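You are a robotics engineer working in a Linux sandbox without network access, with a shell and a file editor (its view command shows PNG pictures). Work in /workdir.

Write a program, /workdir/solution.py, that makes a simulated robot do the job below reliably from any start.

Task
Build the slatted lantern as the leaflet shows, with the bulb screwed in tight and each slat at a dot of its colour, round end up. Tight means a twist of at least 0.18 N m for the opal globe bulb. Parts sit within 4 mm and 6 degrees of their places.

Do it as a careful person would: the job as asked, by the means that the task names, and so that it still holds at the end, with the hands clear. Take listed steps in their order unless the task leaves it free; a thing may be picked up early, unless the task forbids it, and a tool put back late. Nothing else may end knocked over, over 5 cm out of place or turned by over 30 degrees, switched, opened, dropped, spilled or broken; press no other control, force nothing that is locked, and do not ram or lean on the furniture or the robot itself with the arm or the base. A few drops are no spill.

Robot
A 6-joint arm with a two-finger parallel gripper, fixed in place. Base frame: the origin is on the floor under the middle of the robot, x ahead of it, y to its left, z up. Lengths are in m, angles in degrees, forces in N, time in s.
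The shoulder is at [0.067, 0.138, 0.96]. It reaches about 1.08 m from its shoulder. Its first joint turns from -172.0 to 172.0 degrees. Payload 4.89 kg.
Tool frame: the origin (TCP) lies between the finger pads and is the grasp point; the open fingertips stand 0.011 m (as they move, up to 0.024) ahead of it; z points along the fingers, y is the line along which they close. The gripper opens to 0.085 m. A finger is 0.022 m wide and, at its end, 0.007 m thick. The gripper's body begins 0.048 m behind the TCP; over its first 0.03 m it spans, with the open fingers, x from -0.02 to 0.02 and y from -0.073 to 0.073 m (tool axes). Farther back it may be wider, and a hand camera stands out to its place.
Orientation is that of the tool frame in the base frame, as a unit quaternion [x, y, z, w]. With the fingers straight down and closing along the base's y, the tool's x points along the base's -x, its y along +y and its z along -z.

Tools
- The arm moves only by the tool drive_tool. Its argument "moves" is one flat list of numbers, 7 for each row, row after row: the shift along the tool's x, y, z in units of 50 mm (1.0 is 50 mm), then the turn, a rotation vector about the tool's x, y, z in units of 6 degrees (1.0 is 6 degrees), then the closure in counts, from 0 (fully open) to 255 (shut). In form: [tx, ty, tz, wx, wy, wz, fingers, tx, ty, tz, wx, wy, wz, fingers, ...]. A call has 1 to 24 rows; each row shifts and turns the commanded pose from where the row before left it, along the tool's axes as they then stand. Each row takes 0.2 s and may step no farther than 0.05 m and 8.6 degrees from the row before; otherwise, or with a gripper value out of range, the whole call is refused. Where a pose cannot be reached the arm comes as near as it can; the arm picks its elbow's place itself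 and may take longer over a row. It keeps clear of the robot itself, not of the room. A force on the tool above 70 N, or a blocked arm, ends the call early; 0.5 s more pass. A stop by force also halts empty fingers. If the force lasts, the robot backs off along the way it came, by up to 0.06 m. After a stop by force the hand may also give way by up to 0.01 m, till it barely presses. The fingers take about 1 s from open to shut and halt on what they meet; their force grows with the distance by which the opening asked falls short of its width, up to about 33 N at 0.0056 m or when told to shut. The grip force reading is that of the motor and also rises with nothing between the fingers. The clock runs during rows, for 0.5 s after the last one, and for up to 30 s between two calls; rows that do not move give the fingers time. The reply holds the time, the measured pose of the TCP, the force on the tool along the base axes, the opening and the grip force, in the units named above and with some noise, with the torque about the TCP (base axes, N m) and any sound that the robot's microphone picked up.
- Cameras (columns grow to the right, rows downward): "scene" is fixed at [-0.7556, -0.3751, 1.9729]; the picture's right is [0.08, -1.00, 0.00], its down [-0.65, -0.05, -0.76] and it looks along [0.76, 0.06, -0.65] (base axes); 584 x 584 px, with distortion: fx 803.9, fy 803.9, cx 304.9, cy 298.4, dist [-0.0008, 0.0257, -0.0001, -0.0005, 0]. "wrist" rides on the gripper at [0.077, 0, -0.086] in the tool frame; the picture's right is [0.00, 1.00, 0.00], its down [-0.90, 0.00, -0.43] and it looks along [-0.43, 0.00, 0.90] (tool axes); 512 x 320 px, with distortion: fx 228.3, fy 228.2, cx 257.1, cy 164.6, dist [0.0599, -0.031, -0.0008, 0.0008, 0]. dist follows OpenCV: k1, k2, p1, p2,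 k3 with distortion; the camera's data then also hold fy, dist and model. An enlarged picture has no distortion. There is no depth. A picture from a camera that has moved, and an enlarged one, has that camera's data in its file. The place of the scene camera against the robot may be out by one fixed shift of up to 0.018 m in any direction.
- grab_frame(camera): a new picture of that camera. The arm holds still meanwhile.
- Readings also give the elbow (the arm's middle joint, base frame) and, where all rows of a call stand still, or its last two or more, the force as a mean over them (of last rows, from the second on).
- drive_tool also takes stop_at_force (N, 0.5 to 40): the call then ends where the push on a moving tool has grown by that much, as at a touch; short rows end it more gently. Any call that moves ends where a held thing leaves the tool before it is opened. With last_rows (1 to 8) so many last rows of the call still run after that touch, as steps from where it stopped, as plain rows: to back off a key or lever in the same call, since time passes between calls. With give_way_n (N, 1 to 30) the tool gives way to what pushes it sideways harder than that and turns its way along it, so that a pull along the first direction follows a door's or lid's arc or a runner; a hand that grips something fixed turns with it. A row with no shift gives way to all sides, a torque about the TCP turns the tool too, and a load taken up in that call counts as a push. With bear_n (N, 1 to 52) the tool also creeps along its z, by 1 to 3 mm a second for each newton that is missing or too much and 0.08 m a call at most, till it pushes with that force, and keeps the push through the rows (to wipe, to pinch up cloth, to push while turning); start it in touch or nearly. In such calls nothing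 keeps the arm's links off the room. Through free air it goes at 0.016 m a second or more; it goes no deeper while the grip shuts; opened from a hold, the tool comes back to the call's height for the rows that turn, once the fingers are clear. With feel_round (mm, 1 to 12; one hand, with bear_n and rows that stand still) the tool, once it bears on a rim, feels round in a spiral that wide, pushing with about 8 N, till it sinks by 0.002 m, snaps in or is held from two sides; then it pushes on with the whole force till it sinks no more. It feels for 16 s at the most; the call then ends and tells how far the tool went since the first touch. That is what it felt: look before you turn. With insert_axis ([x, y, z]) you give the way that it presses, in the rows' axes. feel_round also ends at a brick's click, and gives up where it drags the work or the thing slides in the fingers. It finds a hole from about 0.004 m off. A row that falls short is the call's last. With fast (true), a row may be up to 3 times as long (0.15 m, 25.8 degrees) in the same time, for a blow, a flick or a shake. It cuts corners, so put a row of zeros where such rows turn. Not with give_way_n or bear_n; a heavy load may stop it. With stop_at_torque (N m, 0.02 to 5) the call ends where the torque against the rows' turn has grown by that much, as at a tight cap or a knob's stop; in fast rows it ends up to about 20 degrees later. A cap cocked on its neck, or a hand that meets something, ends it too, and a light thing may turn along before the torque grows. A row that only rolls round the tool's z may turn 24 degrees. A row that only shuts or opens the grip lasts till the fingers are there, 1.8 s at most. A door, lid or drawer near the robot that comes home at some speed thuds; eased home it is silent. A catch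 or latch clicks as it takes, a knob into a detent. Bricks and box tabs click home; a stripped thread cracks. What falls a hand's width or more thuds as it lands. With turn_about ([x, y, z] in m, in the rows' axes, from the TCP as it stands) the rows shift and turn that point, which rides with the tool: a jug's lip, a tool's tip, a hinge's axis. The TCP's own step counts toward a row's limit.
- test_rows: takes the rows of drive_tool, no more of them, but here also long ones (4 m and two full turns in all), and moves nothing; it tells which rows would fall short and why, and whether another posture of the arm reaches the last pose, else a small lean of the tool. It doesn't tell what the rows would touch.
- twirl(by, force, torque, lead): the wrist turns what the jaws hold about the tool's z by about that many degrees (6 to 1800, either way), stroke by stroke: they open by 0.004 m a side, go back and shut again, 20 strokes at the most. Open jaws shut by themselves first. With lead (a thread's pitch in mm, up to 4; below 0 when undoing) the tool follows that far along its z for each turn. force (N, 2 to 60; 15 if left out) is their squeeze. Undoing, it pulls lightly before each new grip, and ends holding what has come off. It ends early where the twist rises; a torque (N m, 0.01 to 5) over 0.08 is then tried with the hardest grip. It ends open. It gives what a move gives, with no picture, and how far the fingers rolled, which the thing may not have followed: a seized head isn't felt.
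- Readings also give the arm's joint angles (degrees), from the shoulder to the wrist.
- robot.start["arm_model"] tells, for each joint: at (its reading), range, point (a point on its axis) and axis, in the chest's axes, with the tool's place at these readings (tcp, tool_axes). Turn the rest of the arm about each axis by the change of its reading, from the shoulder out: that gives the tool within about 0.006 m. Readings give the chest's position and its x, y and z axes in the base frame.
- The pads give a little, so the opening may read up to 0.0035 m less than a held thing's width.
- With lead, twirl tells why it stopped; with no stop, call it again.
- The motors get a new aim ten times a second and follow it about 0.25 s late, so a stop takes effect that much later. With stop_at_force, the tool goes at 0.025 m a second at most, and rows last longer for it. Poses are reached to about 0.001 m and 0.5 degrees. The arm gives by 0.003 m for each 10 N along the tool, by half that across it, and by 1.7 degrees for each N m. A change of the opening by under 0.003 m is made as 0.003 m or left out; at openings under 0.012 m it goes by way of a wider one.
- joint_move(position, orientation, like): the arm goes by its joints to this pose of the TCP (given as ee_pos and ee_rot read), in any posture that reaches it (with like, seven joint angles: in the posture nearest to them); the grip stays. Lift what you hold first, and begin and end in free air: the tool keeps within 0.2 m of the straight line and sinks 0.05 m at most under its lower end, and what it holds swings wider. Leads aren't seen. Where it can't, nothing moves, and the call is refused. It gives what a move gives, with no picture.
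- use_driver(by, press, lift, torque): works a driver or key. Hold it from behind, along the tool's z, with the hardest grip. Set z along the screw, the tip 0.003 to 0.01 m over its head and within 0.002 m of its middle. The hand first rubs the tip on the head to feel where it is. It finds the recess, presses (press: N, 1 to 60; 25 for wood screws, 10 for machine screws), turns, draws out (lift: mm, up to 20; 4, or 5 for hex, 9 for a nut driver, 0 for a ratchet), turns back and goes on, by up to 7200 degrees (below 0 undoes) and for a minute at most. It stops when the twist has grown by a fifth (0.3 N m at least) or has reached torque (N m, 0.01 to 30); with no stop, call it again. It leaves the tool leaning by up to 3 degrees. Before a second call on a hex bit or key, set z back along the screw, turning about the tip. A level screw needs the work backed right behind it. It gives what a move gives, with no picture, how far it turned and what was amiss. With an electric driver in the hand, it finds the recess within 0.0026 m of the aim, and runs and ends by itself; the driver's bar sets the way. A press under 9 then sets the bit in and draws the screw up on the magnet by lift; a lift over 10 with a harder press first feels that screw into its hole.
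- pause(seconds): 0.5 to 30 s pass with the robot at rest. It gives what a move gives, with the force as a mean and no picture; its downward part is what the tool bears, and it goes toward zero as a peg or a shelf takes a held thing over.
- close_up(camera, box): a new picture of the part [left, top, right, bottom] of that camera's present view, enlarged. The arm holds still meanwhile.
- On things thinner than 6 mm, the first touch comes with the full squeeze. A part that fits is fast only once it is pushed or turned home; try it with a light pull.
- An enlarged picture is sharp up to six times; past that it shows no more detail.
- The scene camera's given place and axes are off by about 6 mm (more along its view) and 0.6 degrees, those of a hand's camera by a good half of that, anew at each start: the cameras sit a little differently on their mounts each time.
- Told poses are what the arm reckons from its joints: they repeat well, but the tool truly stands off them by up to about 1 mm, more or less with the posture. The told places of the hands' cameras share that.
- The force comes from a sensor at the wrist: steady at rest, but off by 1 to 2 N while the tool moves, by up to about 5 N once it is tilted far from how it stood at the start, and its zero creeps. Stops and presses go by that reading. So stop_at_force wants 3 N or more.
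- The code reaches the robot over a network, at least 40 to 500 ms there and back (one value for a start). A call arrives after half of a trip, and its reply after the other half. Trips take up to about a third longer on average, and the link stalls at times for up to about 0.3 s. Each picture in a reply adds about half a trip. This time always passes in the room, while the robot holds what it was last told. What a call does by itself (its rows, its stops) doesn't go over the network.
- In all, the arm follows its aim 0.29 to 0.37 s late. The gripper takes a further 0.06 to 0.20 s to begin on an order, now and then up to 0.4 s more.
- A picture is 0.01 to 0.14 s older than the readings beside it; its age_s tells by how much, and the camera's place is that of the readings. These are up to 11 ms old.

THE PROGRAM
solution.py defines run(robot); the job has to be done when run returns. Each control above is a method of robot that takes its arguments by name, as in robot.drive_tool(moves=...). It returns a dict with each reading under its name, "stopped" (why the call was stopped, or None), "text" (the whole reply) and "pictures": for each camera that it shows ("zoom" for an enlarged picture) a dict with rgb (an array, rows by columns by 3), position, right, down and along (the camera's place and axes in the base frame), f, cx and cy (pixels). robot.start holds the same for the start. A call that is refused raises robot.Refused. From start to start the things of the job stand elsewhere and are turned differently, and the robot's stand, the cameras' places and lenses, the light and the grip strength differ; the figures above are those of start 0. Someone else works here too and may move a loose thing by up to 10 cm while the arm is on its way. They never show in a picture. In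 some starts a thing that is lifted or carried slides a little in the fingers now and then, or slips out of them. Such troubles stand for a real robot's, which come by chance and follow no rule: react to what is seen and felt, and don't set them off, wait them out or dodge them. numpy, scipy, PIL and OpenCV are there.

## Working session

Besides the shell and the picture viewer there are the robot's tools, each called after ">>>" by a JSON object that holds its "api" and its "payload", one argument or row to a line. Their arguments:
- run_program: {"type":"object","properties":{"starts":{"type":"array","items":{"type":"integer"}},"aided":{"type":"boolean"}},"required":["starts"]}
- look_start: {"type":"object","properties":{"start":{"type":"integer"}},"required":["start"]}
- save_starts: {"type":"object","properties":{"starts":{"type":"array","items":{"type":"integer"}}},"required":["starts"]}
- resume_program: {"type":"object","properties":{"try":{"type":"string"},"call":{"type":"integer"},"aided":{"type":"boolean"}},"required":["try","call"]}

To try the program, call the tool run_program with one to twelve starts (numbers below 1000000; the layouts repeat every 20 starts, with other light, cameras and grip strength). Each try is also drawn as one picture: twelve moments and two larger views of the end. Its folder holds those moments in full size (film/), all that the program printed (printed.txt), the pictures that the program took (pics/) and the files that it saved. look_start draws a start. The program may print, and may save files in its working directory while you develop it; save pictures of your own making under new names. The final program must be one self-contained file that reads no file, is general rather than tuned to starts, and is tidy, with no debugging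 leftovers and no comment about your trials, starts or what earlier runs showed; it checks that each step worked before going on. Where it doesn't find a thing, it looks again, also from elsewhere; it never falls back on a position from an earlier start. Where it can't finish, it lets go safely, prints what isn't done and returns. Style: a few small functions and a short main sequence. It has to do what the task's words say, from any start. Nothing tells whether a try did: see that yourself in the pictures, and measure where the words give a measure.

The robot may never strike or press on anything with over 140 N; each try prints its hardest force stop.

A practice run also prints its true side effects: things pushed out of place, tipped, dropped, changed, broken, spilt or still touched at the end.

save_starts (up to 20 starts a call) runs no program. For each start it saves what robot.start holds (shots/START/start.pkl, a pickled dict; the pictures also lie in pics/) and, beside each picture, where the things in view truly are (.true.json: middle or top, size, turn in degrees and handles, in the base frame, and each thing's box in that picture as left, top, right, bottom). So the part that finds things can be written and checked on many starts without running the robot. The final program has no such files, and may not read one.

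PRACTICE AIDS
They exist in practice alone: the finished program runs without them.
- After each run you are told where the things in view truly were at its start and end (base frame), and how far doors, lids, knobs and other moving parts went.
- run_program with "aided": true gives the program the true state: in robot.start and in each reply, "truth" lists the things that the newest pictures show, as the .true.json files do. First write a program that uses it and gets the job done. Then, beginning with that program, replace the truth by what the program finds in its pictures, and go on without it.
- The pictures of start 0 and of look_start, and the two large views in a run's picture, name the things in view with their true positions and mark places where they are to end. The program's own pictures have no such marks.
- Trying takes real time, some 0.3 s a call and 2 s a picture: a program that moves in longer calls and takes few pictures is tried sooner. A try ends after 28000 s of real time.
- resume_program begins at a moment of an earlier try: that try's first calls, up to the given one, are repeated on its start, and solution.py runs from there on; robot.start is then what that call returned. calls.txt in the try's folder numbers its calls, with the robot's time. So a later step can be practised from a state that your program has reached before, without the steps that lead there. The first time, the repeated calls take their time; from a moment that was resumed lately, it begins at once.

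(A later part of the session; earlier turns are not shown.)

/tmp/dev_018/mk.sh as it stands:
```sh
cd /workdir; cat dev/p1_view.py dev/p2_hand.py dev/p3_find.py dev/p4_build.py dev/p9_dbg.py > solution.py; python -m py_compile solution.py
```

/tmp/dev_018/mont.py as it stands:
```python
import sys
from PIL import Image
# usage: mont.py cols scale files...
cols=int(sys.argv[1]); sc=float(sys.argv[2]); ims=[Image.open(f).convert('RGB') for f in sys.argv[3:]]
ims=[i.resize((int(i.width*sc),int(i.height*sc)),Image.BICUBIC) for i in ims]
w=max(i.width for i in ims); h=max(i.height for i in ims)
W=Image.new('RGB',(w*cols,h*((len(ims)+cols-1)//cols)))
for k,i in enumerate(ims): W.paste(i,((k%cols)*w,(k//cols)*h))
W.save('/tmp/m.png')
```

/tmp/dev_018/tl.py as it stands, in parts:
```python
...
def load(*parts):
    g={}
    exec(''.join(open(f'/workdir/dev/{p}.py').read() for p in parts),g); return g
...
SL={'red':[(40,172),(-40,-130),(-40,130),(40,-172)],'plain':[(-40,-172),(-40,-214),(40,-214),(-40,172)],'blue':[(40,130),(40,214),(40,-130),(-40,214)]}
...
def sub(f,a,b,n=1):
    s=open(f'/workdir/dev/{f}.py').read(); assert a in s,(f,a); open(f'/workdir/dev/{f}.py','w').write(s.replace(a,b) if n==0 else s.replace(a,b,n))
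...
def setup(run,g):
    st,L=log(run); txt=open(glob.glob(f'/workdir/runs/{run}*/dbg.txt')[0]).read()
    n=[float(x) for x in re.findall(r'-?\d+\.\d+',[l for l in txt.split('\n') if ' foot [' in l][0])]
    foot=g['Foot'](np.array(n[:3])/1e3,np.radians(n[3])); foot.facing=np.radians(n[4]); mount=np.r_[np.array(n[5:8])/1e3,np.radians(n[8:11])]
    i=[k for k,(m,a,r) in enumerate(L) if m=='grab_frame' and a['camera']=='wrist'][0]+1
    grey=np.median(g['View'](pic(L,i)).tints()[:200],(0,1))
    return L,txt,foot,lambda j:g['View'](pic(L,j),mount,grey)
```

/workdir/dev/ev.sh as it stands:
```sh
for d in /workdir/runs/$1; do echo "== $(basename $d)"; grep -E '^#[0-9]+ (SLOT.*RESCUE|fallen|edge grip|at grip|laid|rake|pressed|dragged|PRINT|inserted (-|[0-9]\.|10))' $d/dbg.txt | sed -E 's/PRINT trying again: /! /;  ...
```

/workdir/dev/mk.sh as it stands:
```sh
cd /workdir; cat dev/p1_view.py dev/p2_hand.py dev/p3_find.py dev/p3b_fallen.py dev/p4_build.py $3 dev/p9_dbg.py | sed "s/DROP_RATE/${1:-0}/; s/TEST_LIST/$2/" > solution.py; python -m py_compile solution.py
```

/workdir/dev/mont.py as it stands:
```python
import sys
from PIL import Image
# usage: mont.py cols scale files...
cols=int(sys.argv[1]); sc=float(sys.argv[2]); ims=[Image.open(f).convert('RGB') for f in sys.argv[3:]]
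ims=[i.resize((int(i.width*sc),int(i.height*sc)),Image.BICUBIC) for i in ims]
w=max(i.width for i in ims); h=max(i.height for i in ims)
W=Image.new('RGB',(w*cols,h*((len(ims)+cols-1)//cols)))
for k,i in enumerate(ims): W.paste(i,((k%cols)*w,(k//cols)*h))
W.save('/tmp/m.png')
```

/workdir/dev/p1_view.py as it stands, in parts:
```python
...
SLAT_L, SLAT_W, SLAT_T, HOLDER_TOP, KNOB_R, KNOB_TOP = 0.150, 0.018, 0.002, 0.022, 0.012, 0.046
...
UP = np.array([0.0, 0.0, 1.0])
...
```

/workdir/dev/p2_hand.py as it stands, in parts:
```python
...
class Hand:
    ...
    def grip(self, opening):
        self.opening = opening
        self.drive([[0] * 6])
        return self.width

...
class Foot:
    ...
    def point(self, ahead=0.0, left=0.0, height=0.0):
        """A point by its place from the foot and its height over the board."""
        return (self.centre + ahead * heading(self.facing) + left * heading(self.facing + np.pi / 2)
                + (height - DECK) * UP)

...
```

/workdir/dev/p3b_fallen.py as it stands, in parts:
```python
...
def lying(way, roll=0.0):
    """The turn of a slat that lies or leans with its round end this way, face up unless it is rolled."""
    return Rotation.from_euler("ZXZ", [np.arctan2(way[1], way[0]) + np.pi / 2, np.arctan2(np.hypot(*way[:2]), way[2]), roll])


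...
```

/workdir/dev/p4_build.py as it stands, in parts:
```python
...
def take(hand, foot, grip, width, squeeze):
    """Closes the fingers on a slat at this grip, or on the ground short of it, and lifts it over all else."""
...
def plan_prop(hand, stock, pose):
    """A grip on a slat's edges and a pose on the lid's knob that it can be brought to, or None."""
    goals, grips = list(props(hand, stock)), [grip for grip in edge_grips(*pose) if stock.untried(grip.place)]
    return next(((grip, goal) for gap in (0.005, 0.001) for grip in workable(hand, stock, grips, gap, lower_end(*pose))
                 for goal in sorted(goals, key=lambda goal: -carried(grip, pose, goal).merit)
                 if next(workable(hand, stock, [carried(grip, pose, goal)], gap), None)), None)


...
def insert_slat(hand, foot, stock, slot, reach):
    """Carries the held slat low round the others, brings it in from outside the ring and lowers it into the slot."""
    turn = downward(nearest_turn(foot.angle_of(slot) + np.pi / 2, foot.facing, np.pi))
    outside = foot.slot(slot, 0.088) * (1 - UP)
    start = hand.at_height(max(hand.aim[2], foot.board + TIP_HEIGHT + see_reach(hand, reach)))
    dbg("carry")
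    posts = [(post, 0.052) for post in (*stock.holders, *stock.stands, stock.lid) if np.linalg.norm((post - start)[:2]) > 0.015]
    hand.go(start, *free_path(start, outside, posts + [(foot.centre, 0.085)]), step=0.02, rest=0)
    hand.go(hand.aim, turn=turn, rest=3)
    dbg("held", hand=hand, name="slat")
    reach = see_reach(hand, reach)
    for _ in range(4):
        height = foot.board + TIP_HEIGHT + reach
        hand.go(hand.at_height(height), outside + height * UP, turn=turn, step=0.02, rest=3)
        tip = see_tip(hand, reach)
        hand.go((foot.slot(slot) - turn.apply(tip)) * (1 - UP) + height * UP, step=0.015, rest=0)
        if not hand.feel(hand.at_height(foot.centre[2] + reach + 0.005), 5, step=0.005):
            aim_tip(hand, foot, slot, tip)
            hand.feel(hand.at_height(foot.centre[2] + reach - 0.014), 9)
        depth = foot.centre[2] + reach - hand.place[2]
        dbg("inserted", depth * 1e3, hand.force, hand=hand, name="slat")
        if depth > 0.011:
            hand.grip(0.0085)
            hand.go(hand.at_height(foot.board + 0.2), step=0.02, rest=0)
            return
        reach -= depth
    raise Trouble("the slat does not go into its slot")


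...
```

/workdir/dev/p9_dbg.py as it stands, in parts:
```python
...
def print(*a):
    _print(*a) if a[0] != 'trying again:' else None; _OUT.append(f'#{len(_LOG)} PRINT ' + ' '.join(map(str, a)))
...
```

View /tmp/m.png

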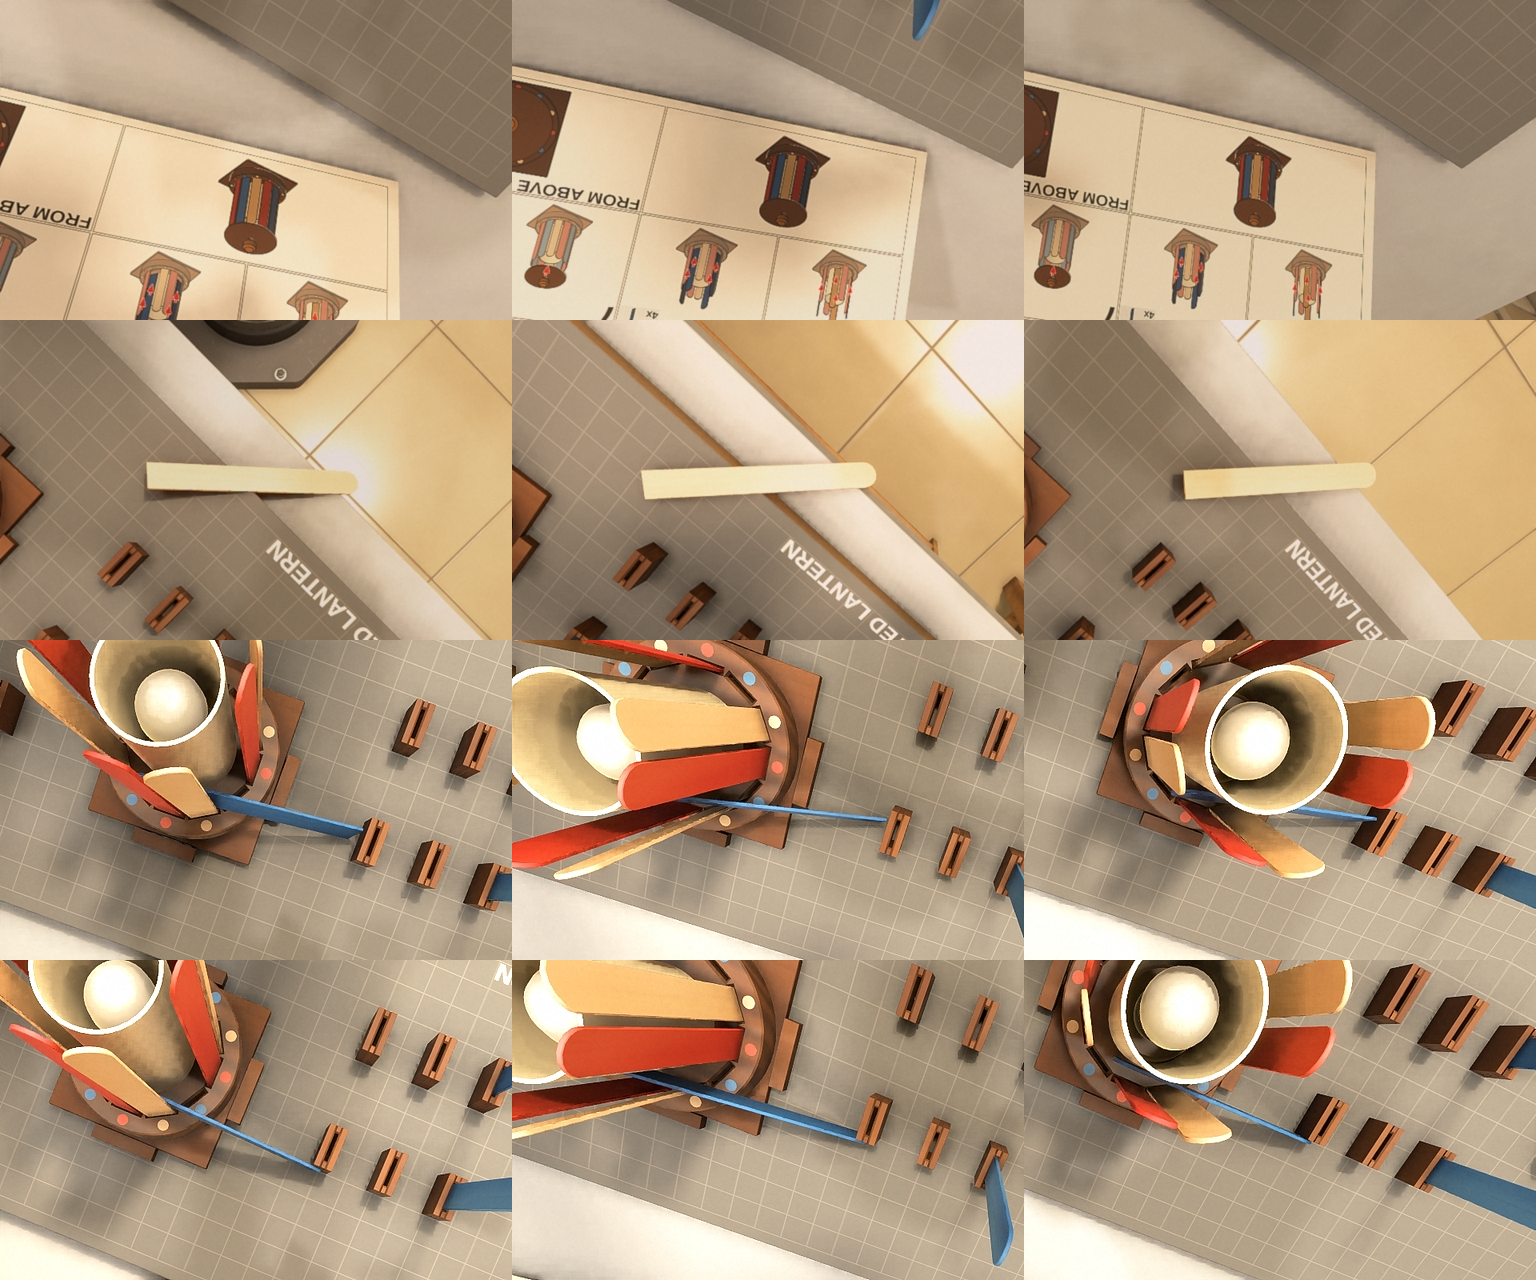

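```bash
cd /workdir; cat > /tmp/e4.py <<'EOF'
from tl import sub
sub('p4_build','''def take(hand, foot, grip, width, squeeze):
    """Closes the fingers on a slat at this grip, or on the ground short of it, and lifts it over all else."""''','''def take(hand, foot, grip, squeeze=0.0):
    """Takes a slat at this grip and lifts it over all else: by its edges if a squeeze is given, else by its faces.
    If no edges are met, the slat may stand on edge, so the faces are tried too."""''')
sub('p4_build','''    if abs(hand.grip(squeeze) - width) > 0.0015:
        raise''','''    by_edges = squeeze and abs(hand.grip(SLAT_W - squeeze) - SLAT_W) < min(0.0015, 0.7 * squeeze)
    if not by_edges and abs(hand.grip(0.0) - SLAT_T) > 0.001:
        raise''')
sub('p4_build','take(hand, foot, grip, SLAT_W, SLAT_W - 0.0075 * slant)','take(hand, foot, grip, 0.0075 * slant)')
sub('p4_build','take(hand, foot, grip, SLAT_T, 0.0)','take(hand, foot, grip)')
sub('p4_build','''        plan = plan_prop(hand, stock, pose)
''','''        pose = pose[0], lying(pose[1].apply(UP))
        plan = plan_prop(hand, stock, pose)
''')
sub('p3b_fallen','(-0.022 < lower_end','(-0.03 < lower_end')
sub('p1_view','0.0517, 0.125, 5, 0.024','0.0517, 0.125, 5, 0.045')
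EOF
/tmp/py /tmp/e4.py; grep -h -B1 'edge grip' runs/04[34]*/dbg.txt >/dev/null; for d in runs/04[34]*; do awk '/edge grip/{for(i=1;i<=NF;i++) if($i=="slant") s=$(i+1)} /taken/{if(s!=""){for(i=1;i<=NF;i++) if($i=="w") printf "%d:%s ", s, $(i+1); s=""}}' $d/dbg.txt; done; echo; cat runs/044_start22/calls.txt | sed -n '388,392p' | cut -c1-150
```

```text
20:18.0 45:18.2 20:17.9 14:18.0 20:18.0 20:18.0 20:18.0 20:18.0 14:18.0 30:18.0 20:18.0 20:18.1 14:17.5 20:18.0 20:18.0 60:18.1 20:18.1 20:18.0 20:18.0 30:18.1 20:18.0 20:18.0 20:18.0 20:18.0 20:18.1 20:18.0 20:18.0 14:18.0 30:18.0 14:18.0 14:18.0 20:18.0 14:18.0 20:18.0 30:18.0 30:18.0 20:18.0 14:18.0 14:18.0 20:17.9 14:18.1 20:18.1 
388 670.2 s grab_frame
389 672.6 s drive_tool
390 672.8 s grab_frame
391 677.3 s drive_tool
392 677.5 s grab_frame
```

```bash
cd /workdir; /tmp/py -c "
from tl import sub
sub('p4_build','< min(0.0015, 0.7 * squeeze)','< 0.001')"
cat > dev/mkres.py <<'EOF'
# usage: mkres.py run:call ...   (call = a 'SLOT n colour RESCUE' line's number)
from tl import *
g=load('p1_view','p2_hand','p3_find'); C={}
for a in sys.argv[1:]:
    run,call=a.split(':'); call=int(call)
    L,txt,foot,view=setup(run,g); v=view([i for i in range(1,call) if L[i-1][2]['pictures']][-1])
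    lines=[l for l in txt.split('\n') if l and int(l.split()[0][1:])<=call]
    n=[float(x) for x in re.findall(r'-?\d+\.\d+',[l for l in lines if ' foot [' in l][0])]; mount=list(np.r_[np.array(n[5:8])/1e3,np.radians(n[8:11])])
    n=[float(x) for x in re.findall(r'-?\d+\.\d+',[l for l in lines if ' foot [' in l][-1])]; foot.centre,foot.angle=np.array(n[:3])/1e3,np.radians(n[3])
    cols=[None]*12
    for l in txt.split('\n'):
        if ' SLOT ' in l: k=int(l.split()[2]); cols[k%3::3]=[l.split()[3]]*4
    cols=[c or ({'red','plain','blue'}-set(cols)).pop() for c in cols]
    filled=[False]*12; cur=None
    for l in lines:
        if ' SLOT ' in l: cur=int(l.split()[2]); col=l.split()[3]
        if ' inserted ' in l and float(l.split()[2])>11: filled[cur]=True
    t=[r['time_s'] for m,k,r in L[:call] if 'time_s' in r][-1]
    C[round(t)]=dict(mount=[float(x) for x in mount],grey=[float(x) for x in v.grey],foot=[foot.centre.tolist(),float(foot.angle),float(foot.facing),cols],
      holders=[foot.point(u/1e3-0.025,w/1e3).tolist() for c in SL.values() for u,w in c],stands=[foot.point(-0.03,0.304).tolist(),foot.point(-0.09,-0.31).tolist()],filled=filled,col=col)
    print(a,t,col,filled)
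s=open('/workdir/dev/x_resume.py').read(); open('/workdir/dev/x_resume.py','w').write('\n\nCASES = '+repr(C)+s[s.index('\n\n\ndef run'):])
EOF
/tmp/py dev/mkres.py 044_start22:390 043_start0:576 044_start17:255 044_start17:441; sh dev/mk.sh 0 "" dev/x_resume.py
```

```text
044_start22:390 672.6 blue [False, True, True, False, True, True, False, True, True, False, True, True]
043_start0:576 1273.7 blue [True, True, True, True, True, True, True, True, True, False, True, True]
044_start17:255 531.0 plain [False, True, False, False, True, False, False, True, False, False, True, False]
044_start17:441 925.2 plain [False, True, False, False, True, False, False, True, False, False, True, False]
```

>>> {"api": "resume_program", "payload": {
  "try": "044_start22",
  "call": 390,
  "aided": true
}}

```text
start 22: the program ran to its end; ended at 952 s after 172 calls; force stops 0; side effects: none; picture: runs/045_start22/film.png
truly, at the start (base frame, m): diffuser tube middle [0.271, -0.455, 0.809], turned -135.0 degrees; red slat middle [0.687, -0.189, 0.834], turned -45.0 degrees; plain slat middle [0.387, -0.375, 0.834], turned -45.0 degrees; blue slat middle [0.657, -0.218, 0.834], turned -45.0 degrees; red slat middle [0.417, -0.346, 0.834], turned -45.0 degrees; plain slat middle [0.357, -0.405, 0.834], turned -45.0 degrees; blue slat middle [0.717, -0.159, 0.834], turned -45.0 degrees; red slat middle [0.601, -0.162, 0.834], turned -45.0 degrees; plain slat middle [0.414, -0.462, 0.834], turned -45.0 degrees; blue slat middle [0.473, -0.402, 0.834], turned -45.0 degrees; red slat middle [0.444, -0.432, 0.834], turned -45.0 degrees; plain slat middle [0.63, -0.132, 0.834], turned -45.0 degrees; blue slat middle [0.66, -0.102, 0.834], turned -45.0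 degrees; lantern lid middle [0.379, -0.553, 0.782], turned -135.0 degrees; opal globe bulb middle [0.748, -0.063, 0.791], turned -135.0 degrees; lantern foot middle [0.554, -0.3, 0.791], turned -135.0 degrees
truly, at the end (base frame, m): diffuser tube middle [0.554, -0.299, 0.835], turned -135.0 degrees; red slat middle [0.585, -0.329, 0.84], turned -134.0 degrees; plain slat middle [0.514, -0.289, 0.84], turned -104.0 degrees; blue slat middle [0.595, -0.288, 0.84], turned 105.0 degrees; red slat middle [0.524, -0.271, 0.84], turned -134.0 degrees; plain slat middle [0.597, -0.31, 0.84], turned -104.0 degrees; blue slat middle [0.716, -0.159, 0.834], turned -45.0 degrees; red slat middle [0.584, -0.269, 0.84], turned -44.0 degrees; plain slat middle [0.544, -0.34, 0.84], turned -14.0 degrees; blue slat middle [0.473, -0.402, 0.834], turned -45.0 degrees; red slat middle [0.526, -0.33, 0.84], turned -44.0 degrees; plain slat middle [0.565, -0.259, 0.84], turned -14.0 degrees; blue slat middle [0.66, -0.103, 0.834], turned -45.0 degrees; lantern lid middle [0.379, -0.553, 0.782], turned -135.0 degrees; opal globe bulb middle [0.555, -0.299, 0.835], turned 50.0 degrees; lantern foot middle [0.554, -0.3, 0.791], turned -134.0 degrees
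RESCUED
```

>>> {"api": "resume_program", "payload": {
  "try": "043_start0",
  "call": 576,
  "aided": true
}}

```text
start 0: the program ran to its end; ended at 1699 s after 201 calls; force stops 0; side effects: none; picture: runs/046_start0/film.png
truly, at the start (base frame, m): diffuser tube middle [0.236, -0.491, 0.809], turned -135.0 degrees; red slat middle [0.651, -0.224, 0.834], turned -45.0 degrees; plain slat middle [0.352, -0.411, 0.834], turned -45.0 degrees; blue slat middle [0.622, -0.254, 0.834], turned -45.0 degrees; red slat middle [0.381, -0.381, 0.834], turned -45.0 degrees; plain slat middle [0.322, -0.44, 0.834], turned -45.0 degrees; blue slat middle [0.681, -0.194, 0.834], turned -45.0 degrees; red slat middle [0.565, -0.197, 0.834], turned -45.0 degrees; plain slat middle [0.378, -0.497, 0.834], turned -45.0 degrees; blue slat middle [0.438, -0.437, 0.834], turned -45.0 degrees; red slat middle [0.408, -0.467, 0.834], turned -45.0 degrees; plain slat middle [0.595, -0.167, 0.834], turned -45.0 degrees; blue slat middle [0.625, -0.138, 0.834], turned -45.0 degrees; lantern lid middle [0.344, -0.588, 0.782], turned -135.0 degrees; opal globe bulb middle [0.713, -0.099, 0.791], turned -135.0 degrees
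truly, at the end (base frame, m): diffuser tube middle [0.519, -0.335, 0.835], turned -135.0 degrees; red slat middle [0.549, -0.364, 0.84], turned -134.0 degrees; plain slat middle [0.478, -0.325, 0.84], turned -103.0 degrees; blue slat middle [0.559, -0.323, 0.84], turned -75.0 degrees; red slat middle [0.488, -0.306, 0.84], turned -134.0 degrees; plain slat middle [0.56, -0.345, 0.84], turned -104.0 degrees; blue slat middle [0.531, -0.377, 0.84], turned -164.0 degrees; red slat middle [0.548, -0.305, 0.84], turned -43.0 degrees; plain slat middle [0.509, -0.376, 0.84], turned 166.0 degrees; blue slat middle [0.507, -0.295, 0.84], turned 16.0 degrees; red slat middle [0.49, -0.365, 0.84], turned -45.0 degrees; plain slat middle [0.529, -0.294, 0.84], turned -13.0 degrees; blue slat middle [0.479, -0.347, 0.84], turned -73.0 degrees; lantern lid middle [0.343, -0.589, 0.782], turned -135.0 degrees; opal globe bulb middle [0.519, -0.335, 0.835], turned 51.0 degrees; lantern foot middle [0.519, -0.335, 0.791], turned -134.0 degrees
RESCUED
```

>>> {"api": "resume_program", "payload": {
  "try": "044_start17",
  "call": 255,
  "aided": true
}}

```text
start 17: the program ran to its end; ended at 1115 s after 293 calls; force stops 0; side effects: none; picture: runs/047_start17/film.png
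truly, at the start (base frame, m): diffuser tube middle [0.272, -0.385, 0.809], turned -135.0 degrees; red slat middle [0.687, -0.118, 0.834], turned -45.0 degrees; plain slat middle [0.387, -0.304, 0.834], turned -45.0 degrees; blue slat middle [0.657, -0.147, 0.834], turned -45.0 degrees; red slat middle [0.417, -0.275, 0.834], turned -45.0 degrees; plain slat middle [0.357, -0.334, 0.834], turned -45.0 degrees; blue slat middle [0.717, -0.088, 0.834], turned -45.0 degrees; red slat middle [0.601, -0.091, 0.834], turned -45.0 degrees; plain slat middle [0.414, -0.391, 0.834], turned -45.0 degrees; blue slat middle [0.473, -0.331, 0.834], turned -45.0 degrees; red slat middle [0.444, -0.361, 0.834], turned -45.0 degrees; plain slat middle [0.63, -0.061, 0.834], turned -45.0 degrees; blue slat middle [0.66, -0.032, 0.834], turned -45.0 degrees; lantern lid middle [0.379, -0.482, 0.782], turned -135.0 degrees; opal globe bulb middle [0.748, 0.007, 0.791], turned -135.0 degrees
truly, at the end (base frame, m): diffuser tube middle [0.554, -0.229, 0.835], turned -135.0 degrees; red slat middle [0.585, -0.258, 0.84], turned -134.0 degrees; plain slat middle [0.387, -0.305, 0.834], turned -45.0 degrees; blue slat middle [0.657, -0.148, 0.834], turned -45.0 degrees; red slat middle [0.524, -0.2, 0.84], turned -134.0 degrees; plain slat middle [0.357, -0.335, 0.834], turned -45.0 degrees; blue slat middle [0.716, -0.088, 0.834], turned -45.0 degrees; red slat middle [0.583, -0.199, 0.84], turned -44.0 degrees; plain slat middle [0.414, -0.391, 0.834], turned -45.0 degrees; blue slat middle [0.473, -0.332, 0.834], turned -45.0 degrees; red slat middle [0.525, -0.259, 0.84], turned -44.0 degrees; plain slat middle [0.564, -0.188, 0.84], turned 166.0 degrees; blue slat middle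 [0.66, -0.032, 0.834], turned -45.0 degrees; lantern lid middle [0.379, -0.482, 0.782], turned -135.0 degrees; opal globe bulb middle [0.555, -0.229, 0.835], turned 51.0 degrees; lantern foot middle [0.554, -0.229, 0.791], turned -134.0 degrees
RESCUED
```

```bash
cd /workdir; sh dev/ev.sh '04[567]*' 140 40 | grep -v ' fallen .* 0\.0 '
```

```text
== 045_start22
#13 SLOT 0 blue RESCUE
#33 fallen blue 0.1 [606.9 -283.1 793.6] tilt 79.9 way -122.9 true [([0.607, -0.281, 0.794], 69)]
#41 fallen blue 0.1 [633.0 -257.2 785.7] tilt 126.4 way 50.3 true [([0.607, -0.281, 0.794], 69)]
#55 edge grip [0.0 20.4 -25.0] slant 14.0 tilt 24.0 way -119.9
#60 at grip [-0.6 0.9 -0.9] [0.3 0.7 1.2]
#66 ! (stopped in row 9; the commanded pose is now the measured one)
#84 SLOT 0 blue RESCUE
#104 fallen blue 0.8 [462.0 -492.3 770.6] tilt 83.0 way -171.0 true [([0.462, -0.491, 0.7], 83)]
#118 edge grip [-0.0 20.8 -2.3] slant 20.0 tilt 13.0 way -119.9
#123 at grip [-0.1 0.1 -0.6] [0.6 -0.5 0.0]
#132 laid [-0.0 0.5 -0.0] [0.6 -0.4 1.1]
#144 fallen blue 0.9 [407.8 -547.3 795.9] tilt 61.8 way -164.7 true [([0.407, -0.546, 0.795], 62)]
#150 at grip [-0.2 -0.2 -1.2] [0.3 -2.1 -1.1]
#172 PRINT RESCUED
== 046_start0
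#13 SLOT 9 blue RESCUE
#33 fallen blue 0.2 [632.0 -144.6 789.9] tilt 90.0 way 134.9 true [([0.631, -0.144, 0.7], 90)]
#41 fallen blue 0.2 [631.9 -144.6 789.9] tilt 89.9 way 134.9 true [([0.631, -0.144, 0.7], 90)]
#49 fallen blue 0.2 [631.9 -144.8 790.2] tilt 90.1 way 134.9 true [([0.631, -0.144, 0.7], 90)]
#57 fallen blue 0.2 [632.0 -144.9 790.2] tilt 90.0 way 134.9 true [([0.631, -0.144, 0.7], 90)]
#65 fallen blue 0.2 [626.0 -151.0 795.7] tilt 88.3 way -44.0 true [([0.631, -0.144, 0.7], 90)]
#81 edge grip [-0.0 20.8 -42.3] slant 20.0 tilt 19.9 way 225.0
#86 at grip [1.2 -0.8 -1.4] [-1.0 -0.1 0.8]
#96 laid [0.5 -0.3 5.8] [1.6 0.2 1.3]
#108 fallen blue 0.2 [373.2 -590.4 803.4] tilt 60.8 way 179.6 true [([0.373, -0.589, 0.803], 61)]
#140 fallen blue 0.2 [373.4 -589.3 805.4] tilt 60.6 way 179.4 true [([0.373, -0.589, 0.803], 61)]
#148 fallen blue 0.2 [373.6 -589.2 805.8] tilt 60.2 way 179.3 true [([0.373, -0.589, 0.803], 61)]
#156 fallen blue 0.2 [373.3 -589.6 805.0] tilt 60.6 way 179.4 true [([0.373, -0.589, 0.803], 61)]
#164 fallen blue 0.2 [373.1 -590.1 803.9] tilt 61.0 way 179.6 true [([0.373, -0.589, 0.803], 61)]
#172 fallen blue 0.2 [373.3 -590.1 803.9] tilt 61.1 way 179.6 true [([0.373, -0.589, 0.803], 61)]
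#179 at grip [0.6 0.7 -1.5] [-2.7 -2.1 -1.3]
#201 PRINT RESCUED
== 047_start17
#13 SLOT 2 plain RESCUE
#33 fallen plain 0.1 [588.8 -19.9 764.5] tilt 90.7 way 134.4 true [([0.564, 0.006, 0.768], 90)]
#67 edge grip [0.0 20.8 -2.3] slant 20.0 tilt 20.7 way 225.0
#72 at grip [0.0 -0.2 -1.7] [0.6 -1.0 1.2]
#82 laid [1.2 -0.5 3.5] [-0.5 0.6 0.7]
#94 fallen plain 0.1 [412.6 -491.3 794.0] tilt 118.6 way -0.0 true [([0.414, -0.483, 0.801], 63)]
#126 fallen plain 0.1 [411.1 -491.1 796.5] tilt 63.4 way 179.5 true [([0.414, -0.483, 0.801], 63)]
#134 fallen plain 0.1 [412.7 -485.0 797.8] tilt 62.2 way 179.6 true [([0.414, -0.483, 0.801], 63)]
#142 fallen plain 0.1 [410.9 -491.2 796.3] tilt 63.1 way 179.6 true [([0.414, -0.483, 0.801], 63)]
#150 fallen plain 0.1 [410.9 -491.2 796.3] tilt 63.2 way 179.6 true [([0.414, -0.483, 0.801], 63)]
#158 fallen plain 0.1 [410.8 -491.2 795.9] tilt 63.1 way 179.7 true [([0.414, -0.483, 0.801], 63)]
#189 at grip [-0.1 0.7 -1.1] [3.6 0.6 3.8]
#190 ! the fallen slat is not between the fingers
#208 SLOT 2 plain RESCUE
#228 fallen plain 0.4 [490.1 -498.3 760.0] tilt 76.2 way 122.1 true [([0.4, -0.497, 0.759], 76)]
#236 edge grip [-0.0 20.8 7.7] slant 20.0 tilt 6.2 way 225.0
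#242 at grip [-0.8 -0.9 -1.7] [-0.7 -0.1 3.1]
#251 laid [0.6 -0.1 -1.2] [-1.6 1.0 0.8]
#263 fallen plain 0.6 [408.7 -484.2 795.5] tilt 62.4 way 179.8 true [([0.409, -0.483, 0.794], 62)]
#269 at grip [-0.1 0.0 -0.8] [3.0 0.7 3.2]
#293 PRINT RESCUED
```

```bash
cd /workdir; sh dev/mk.sh 0 ""
```

```text
(no output)
```

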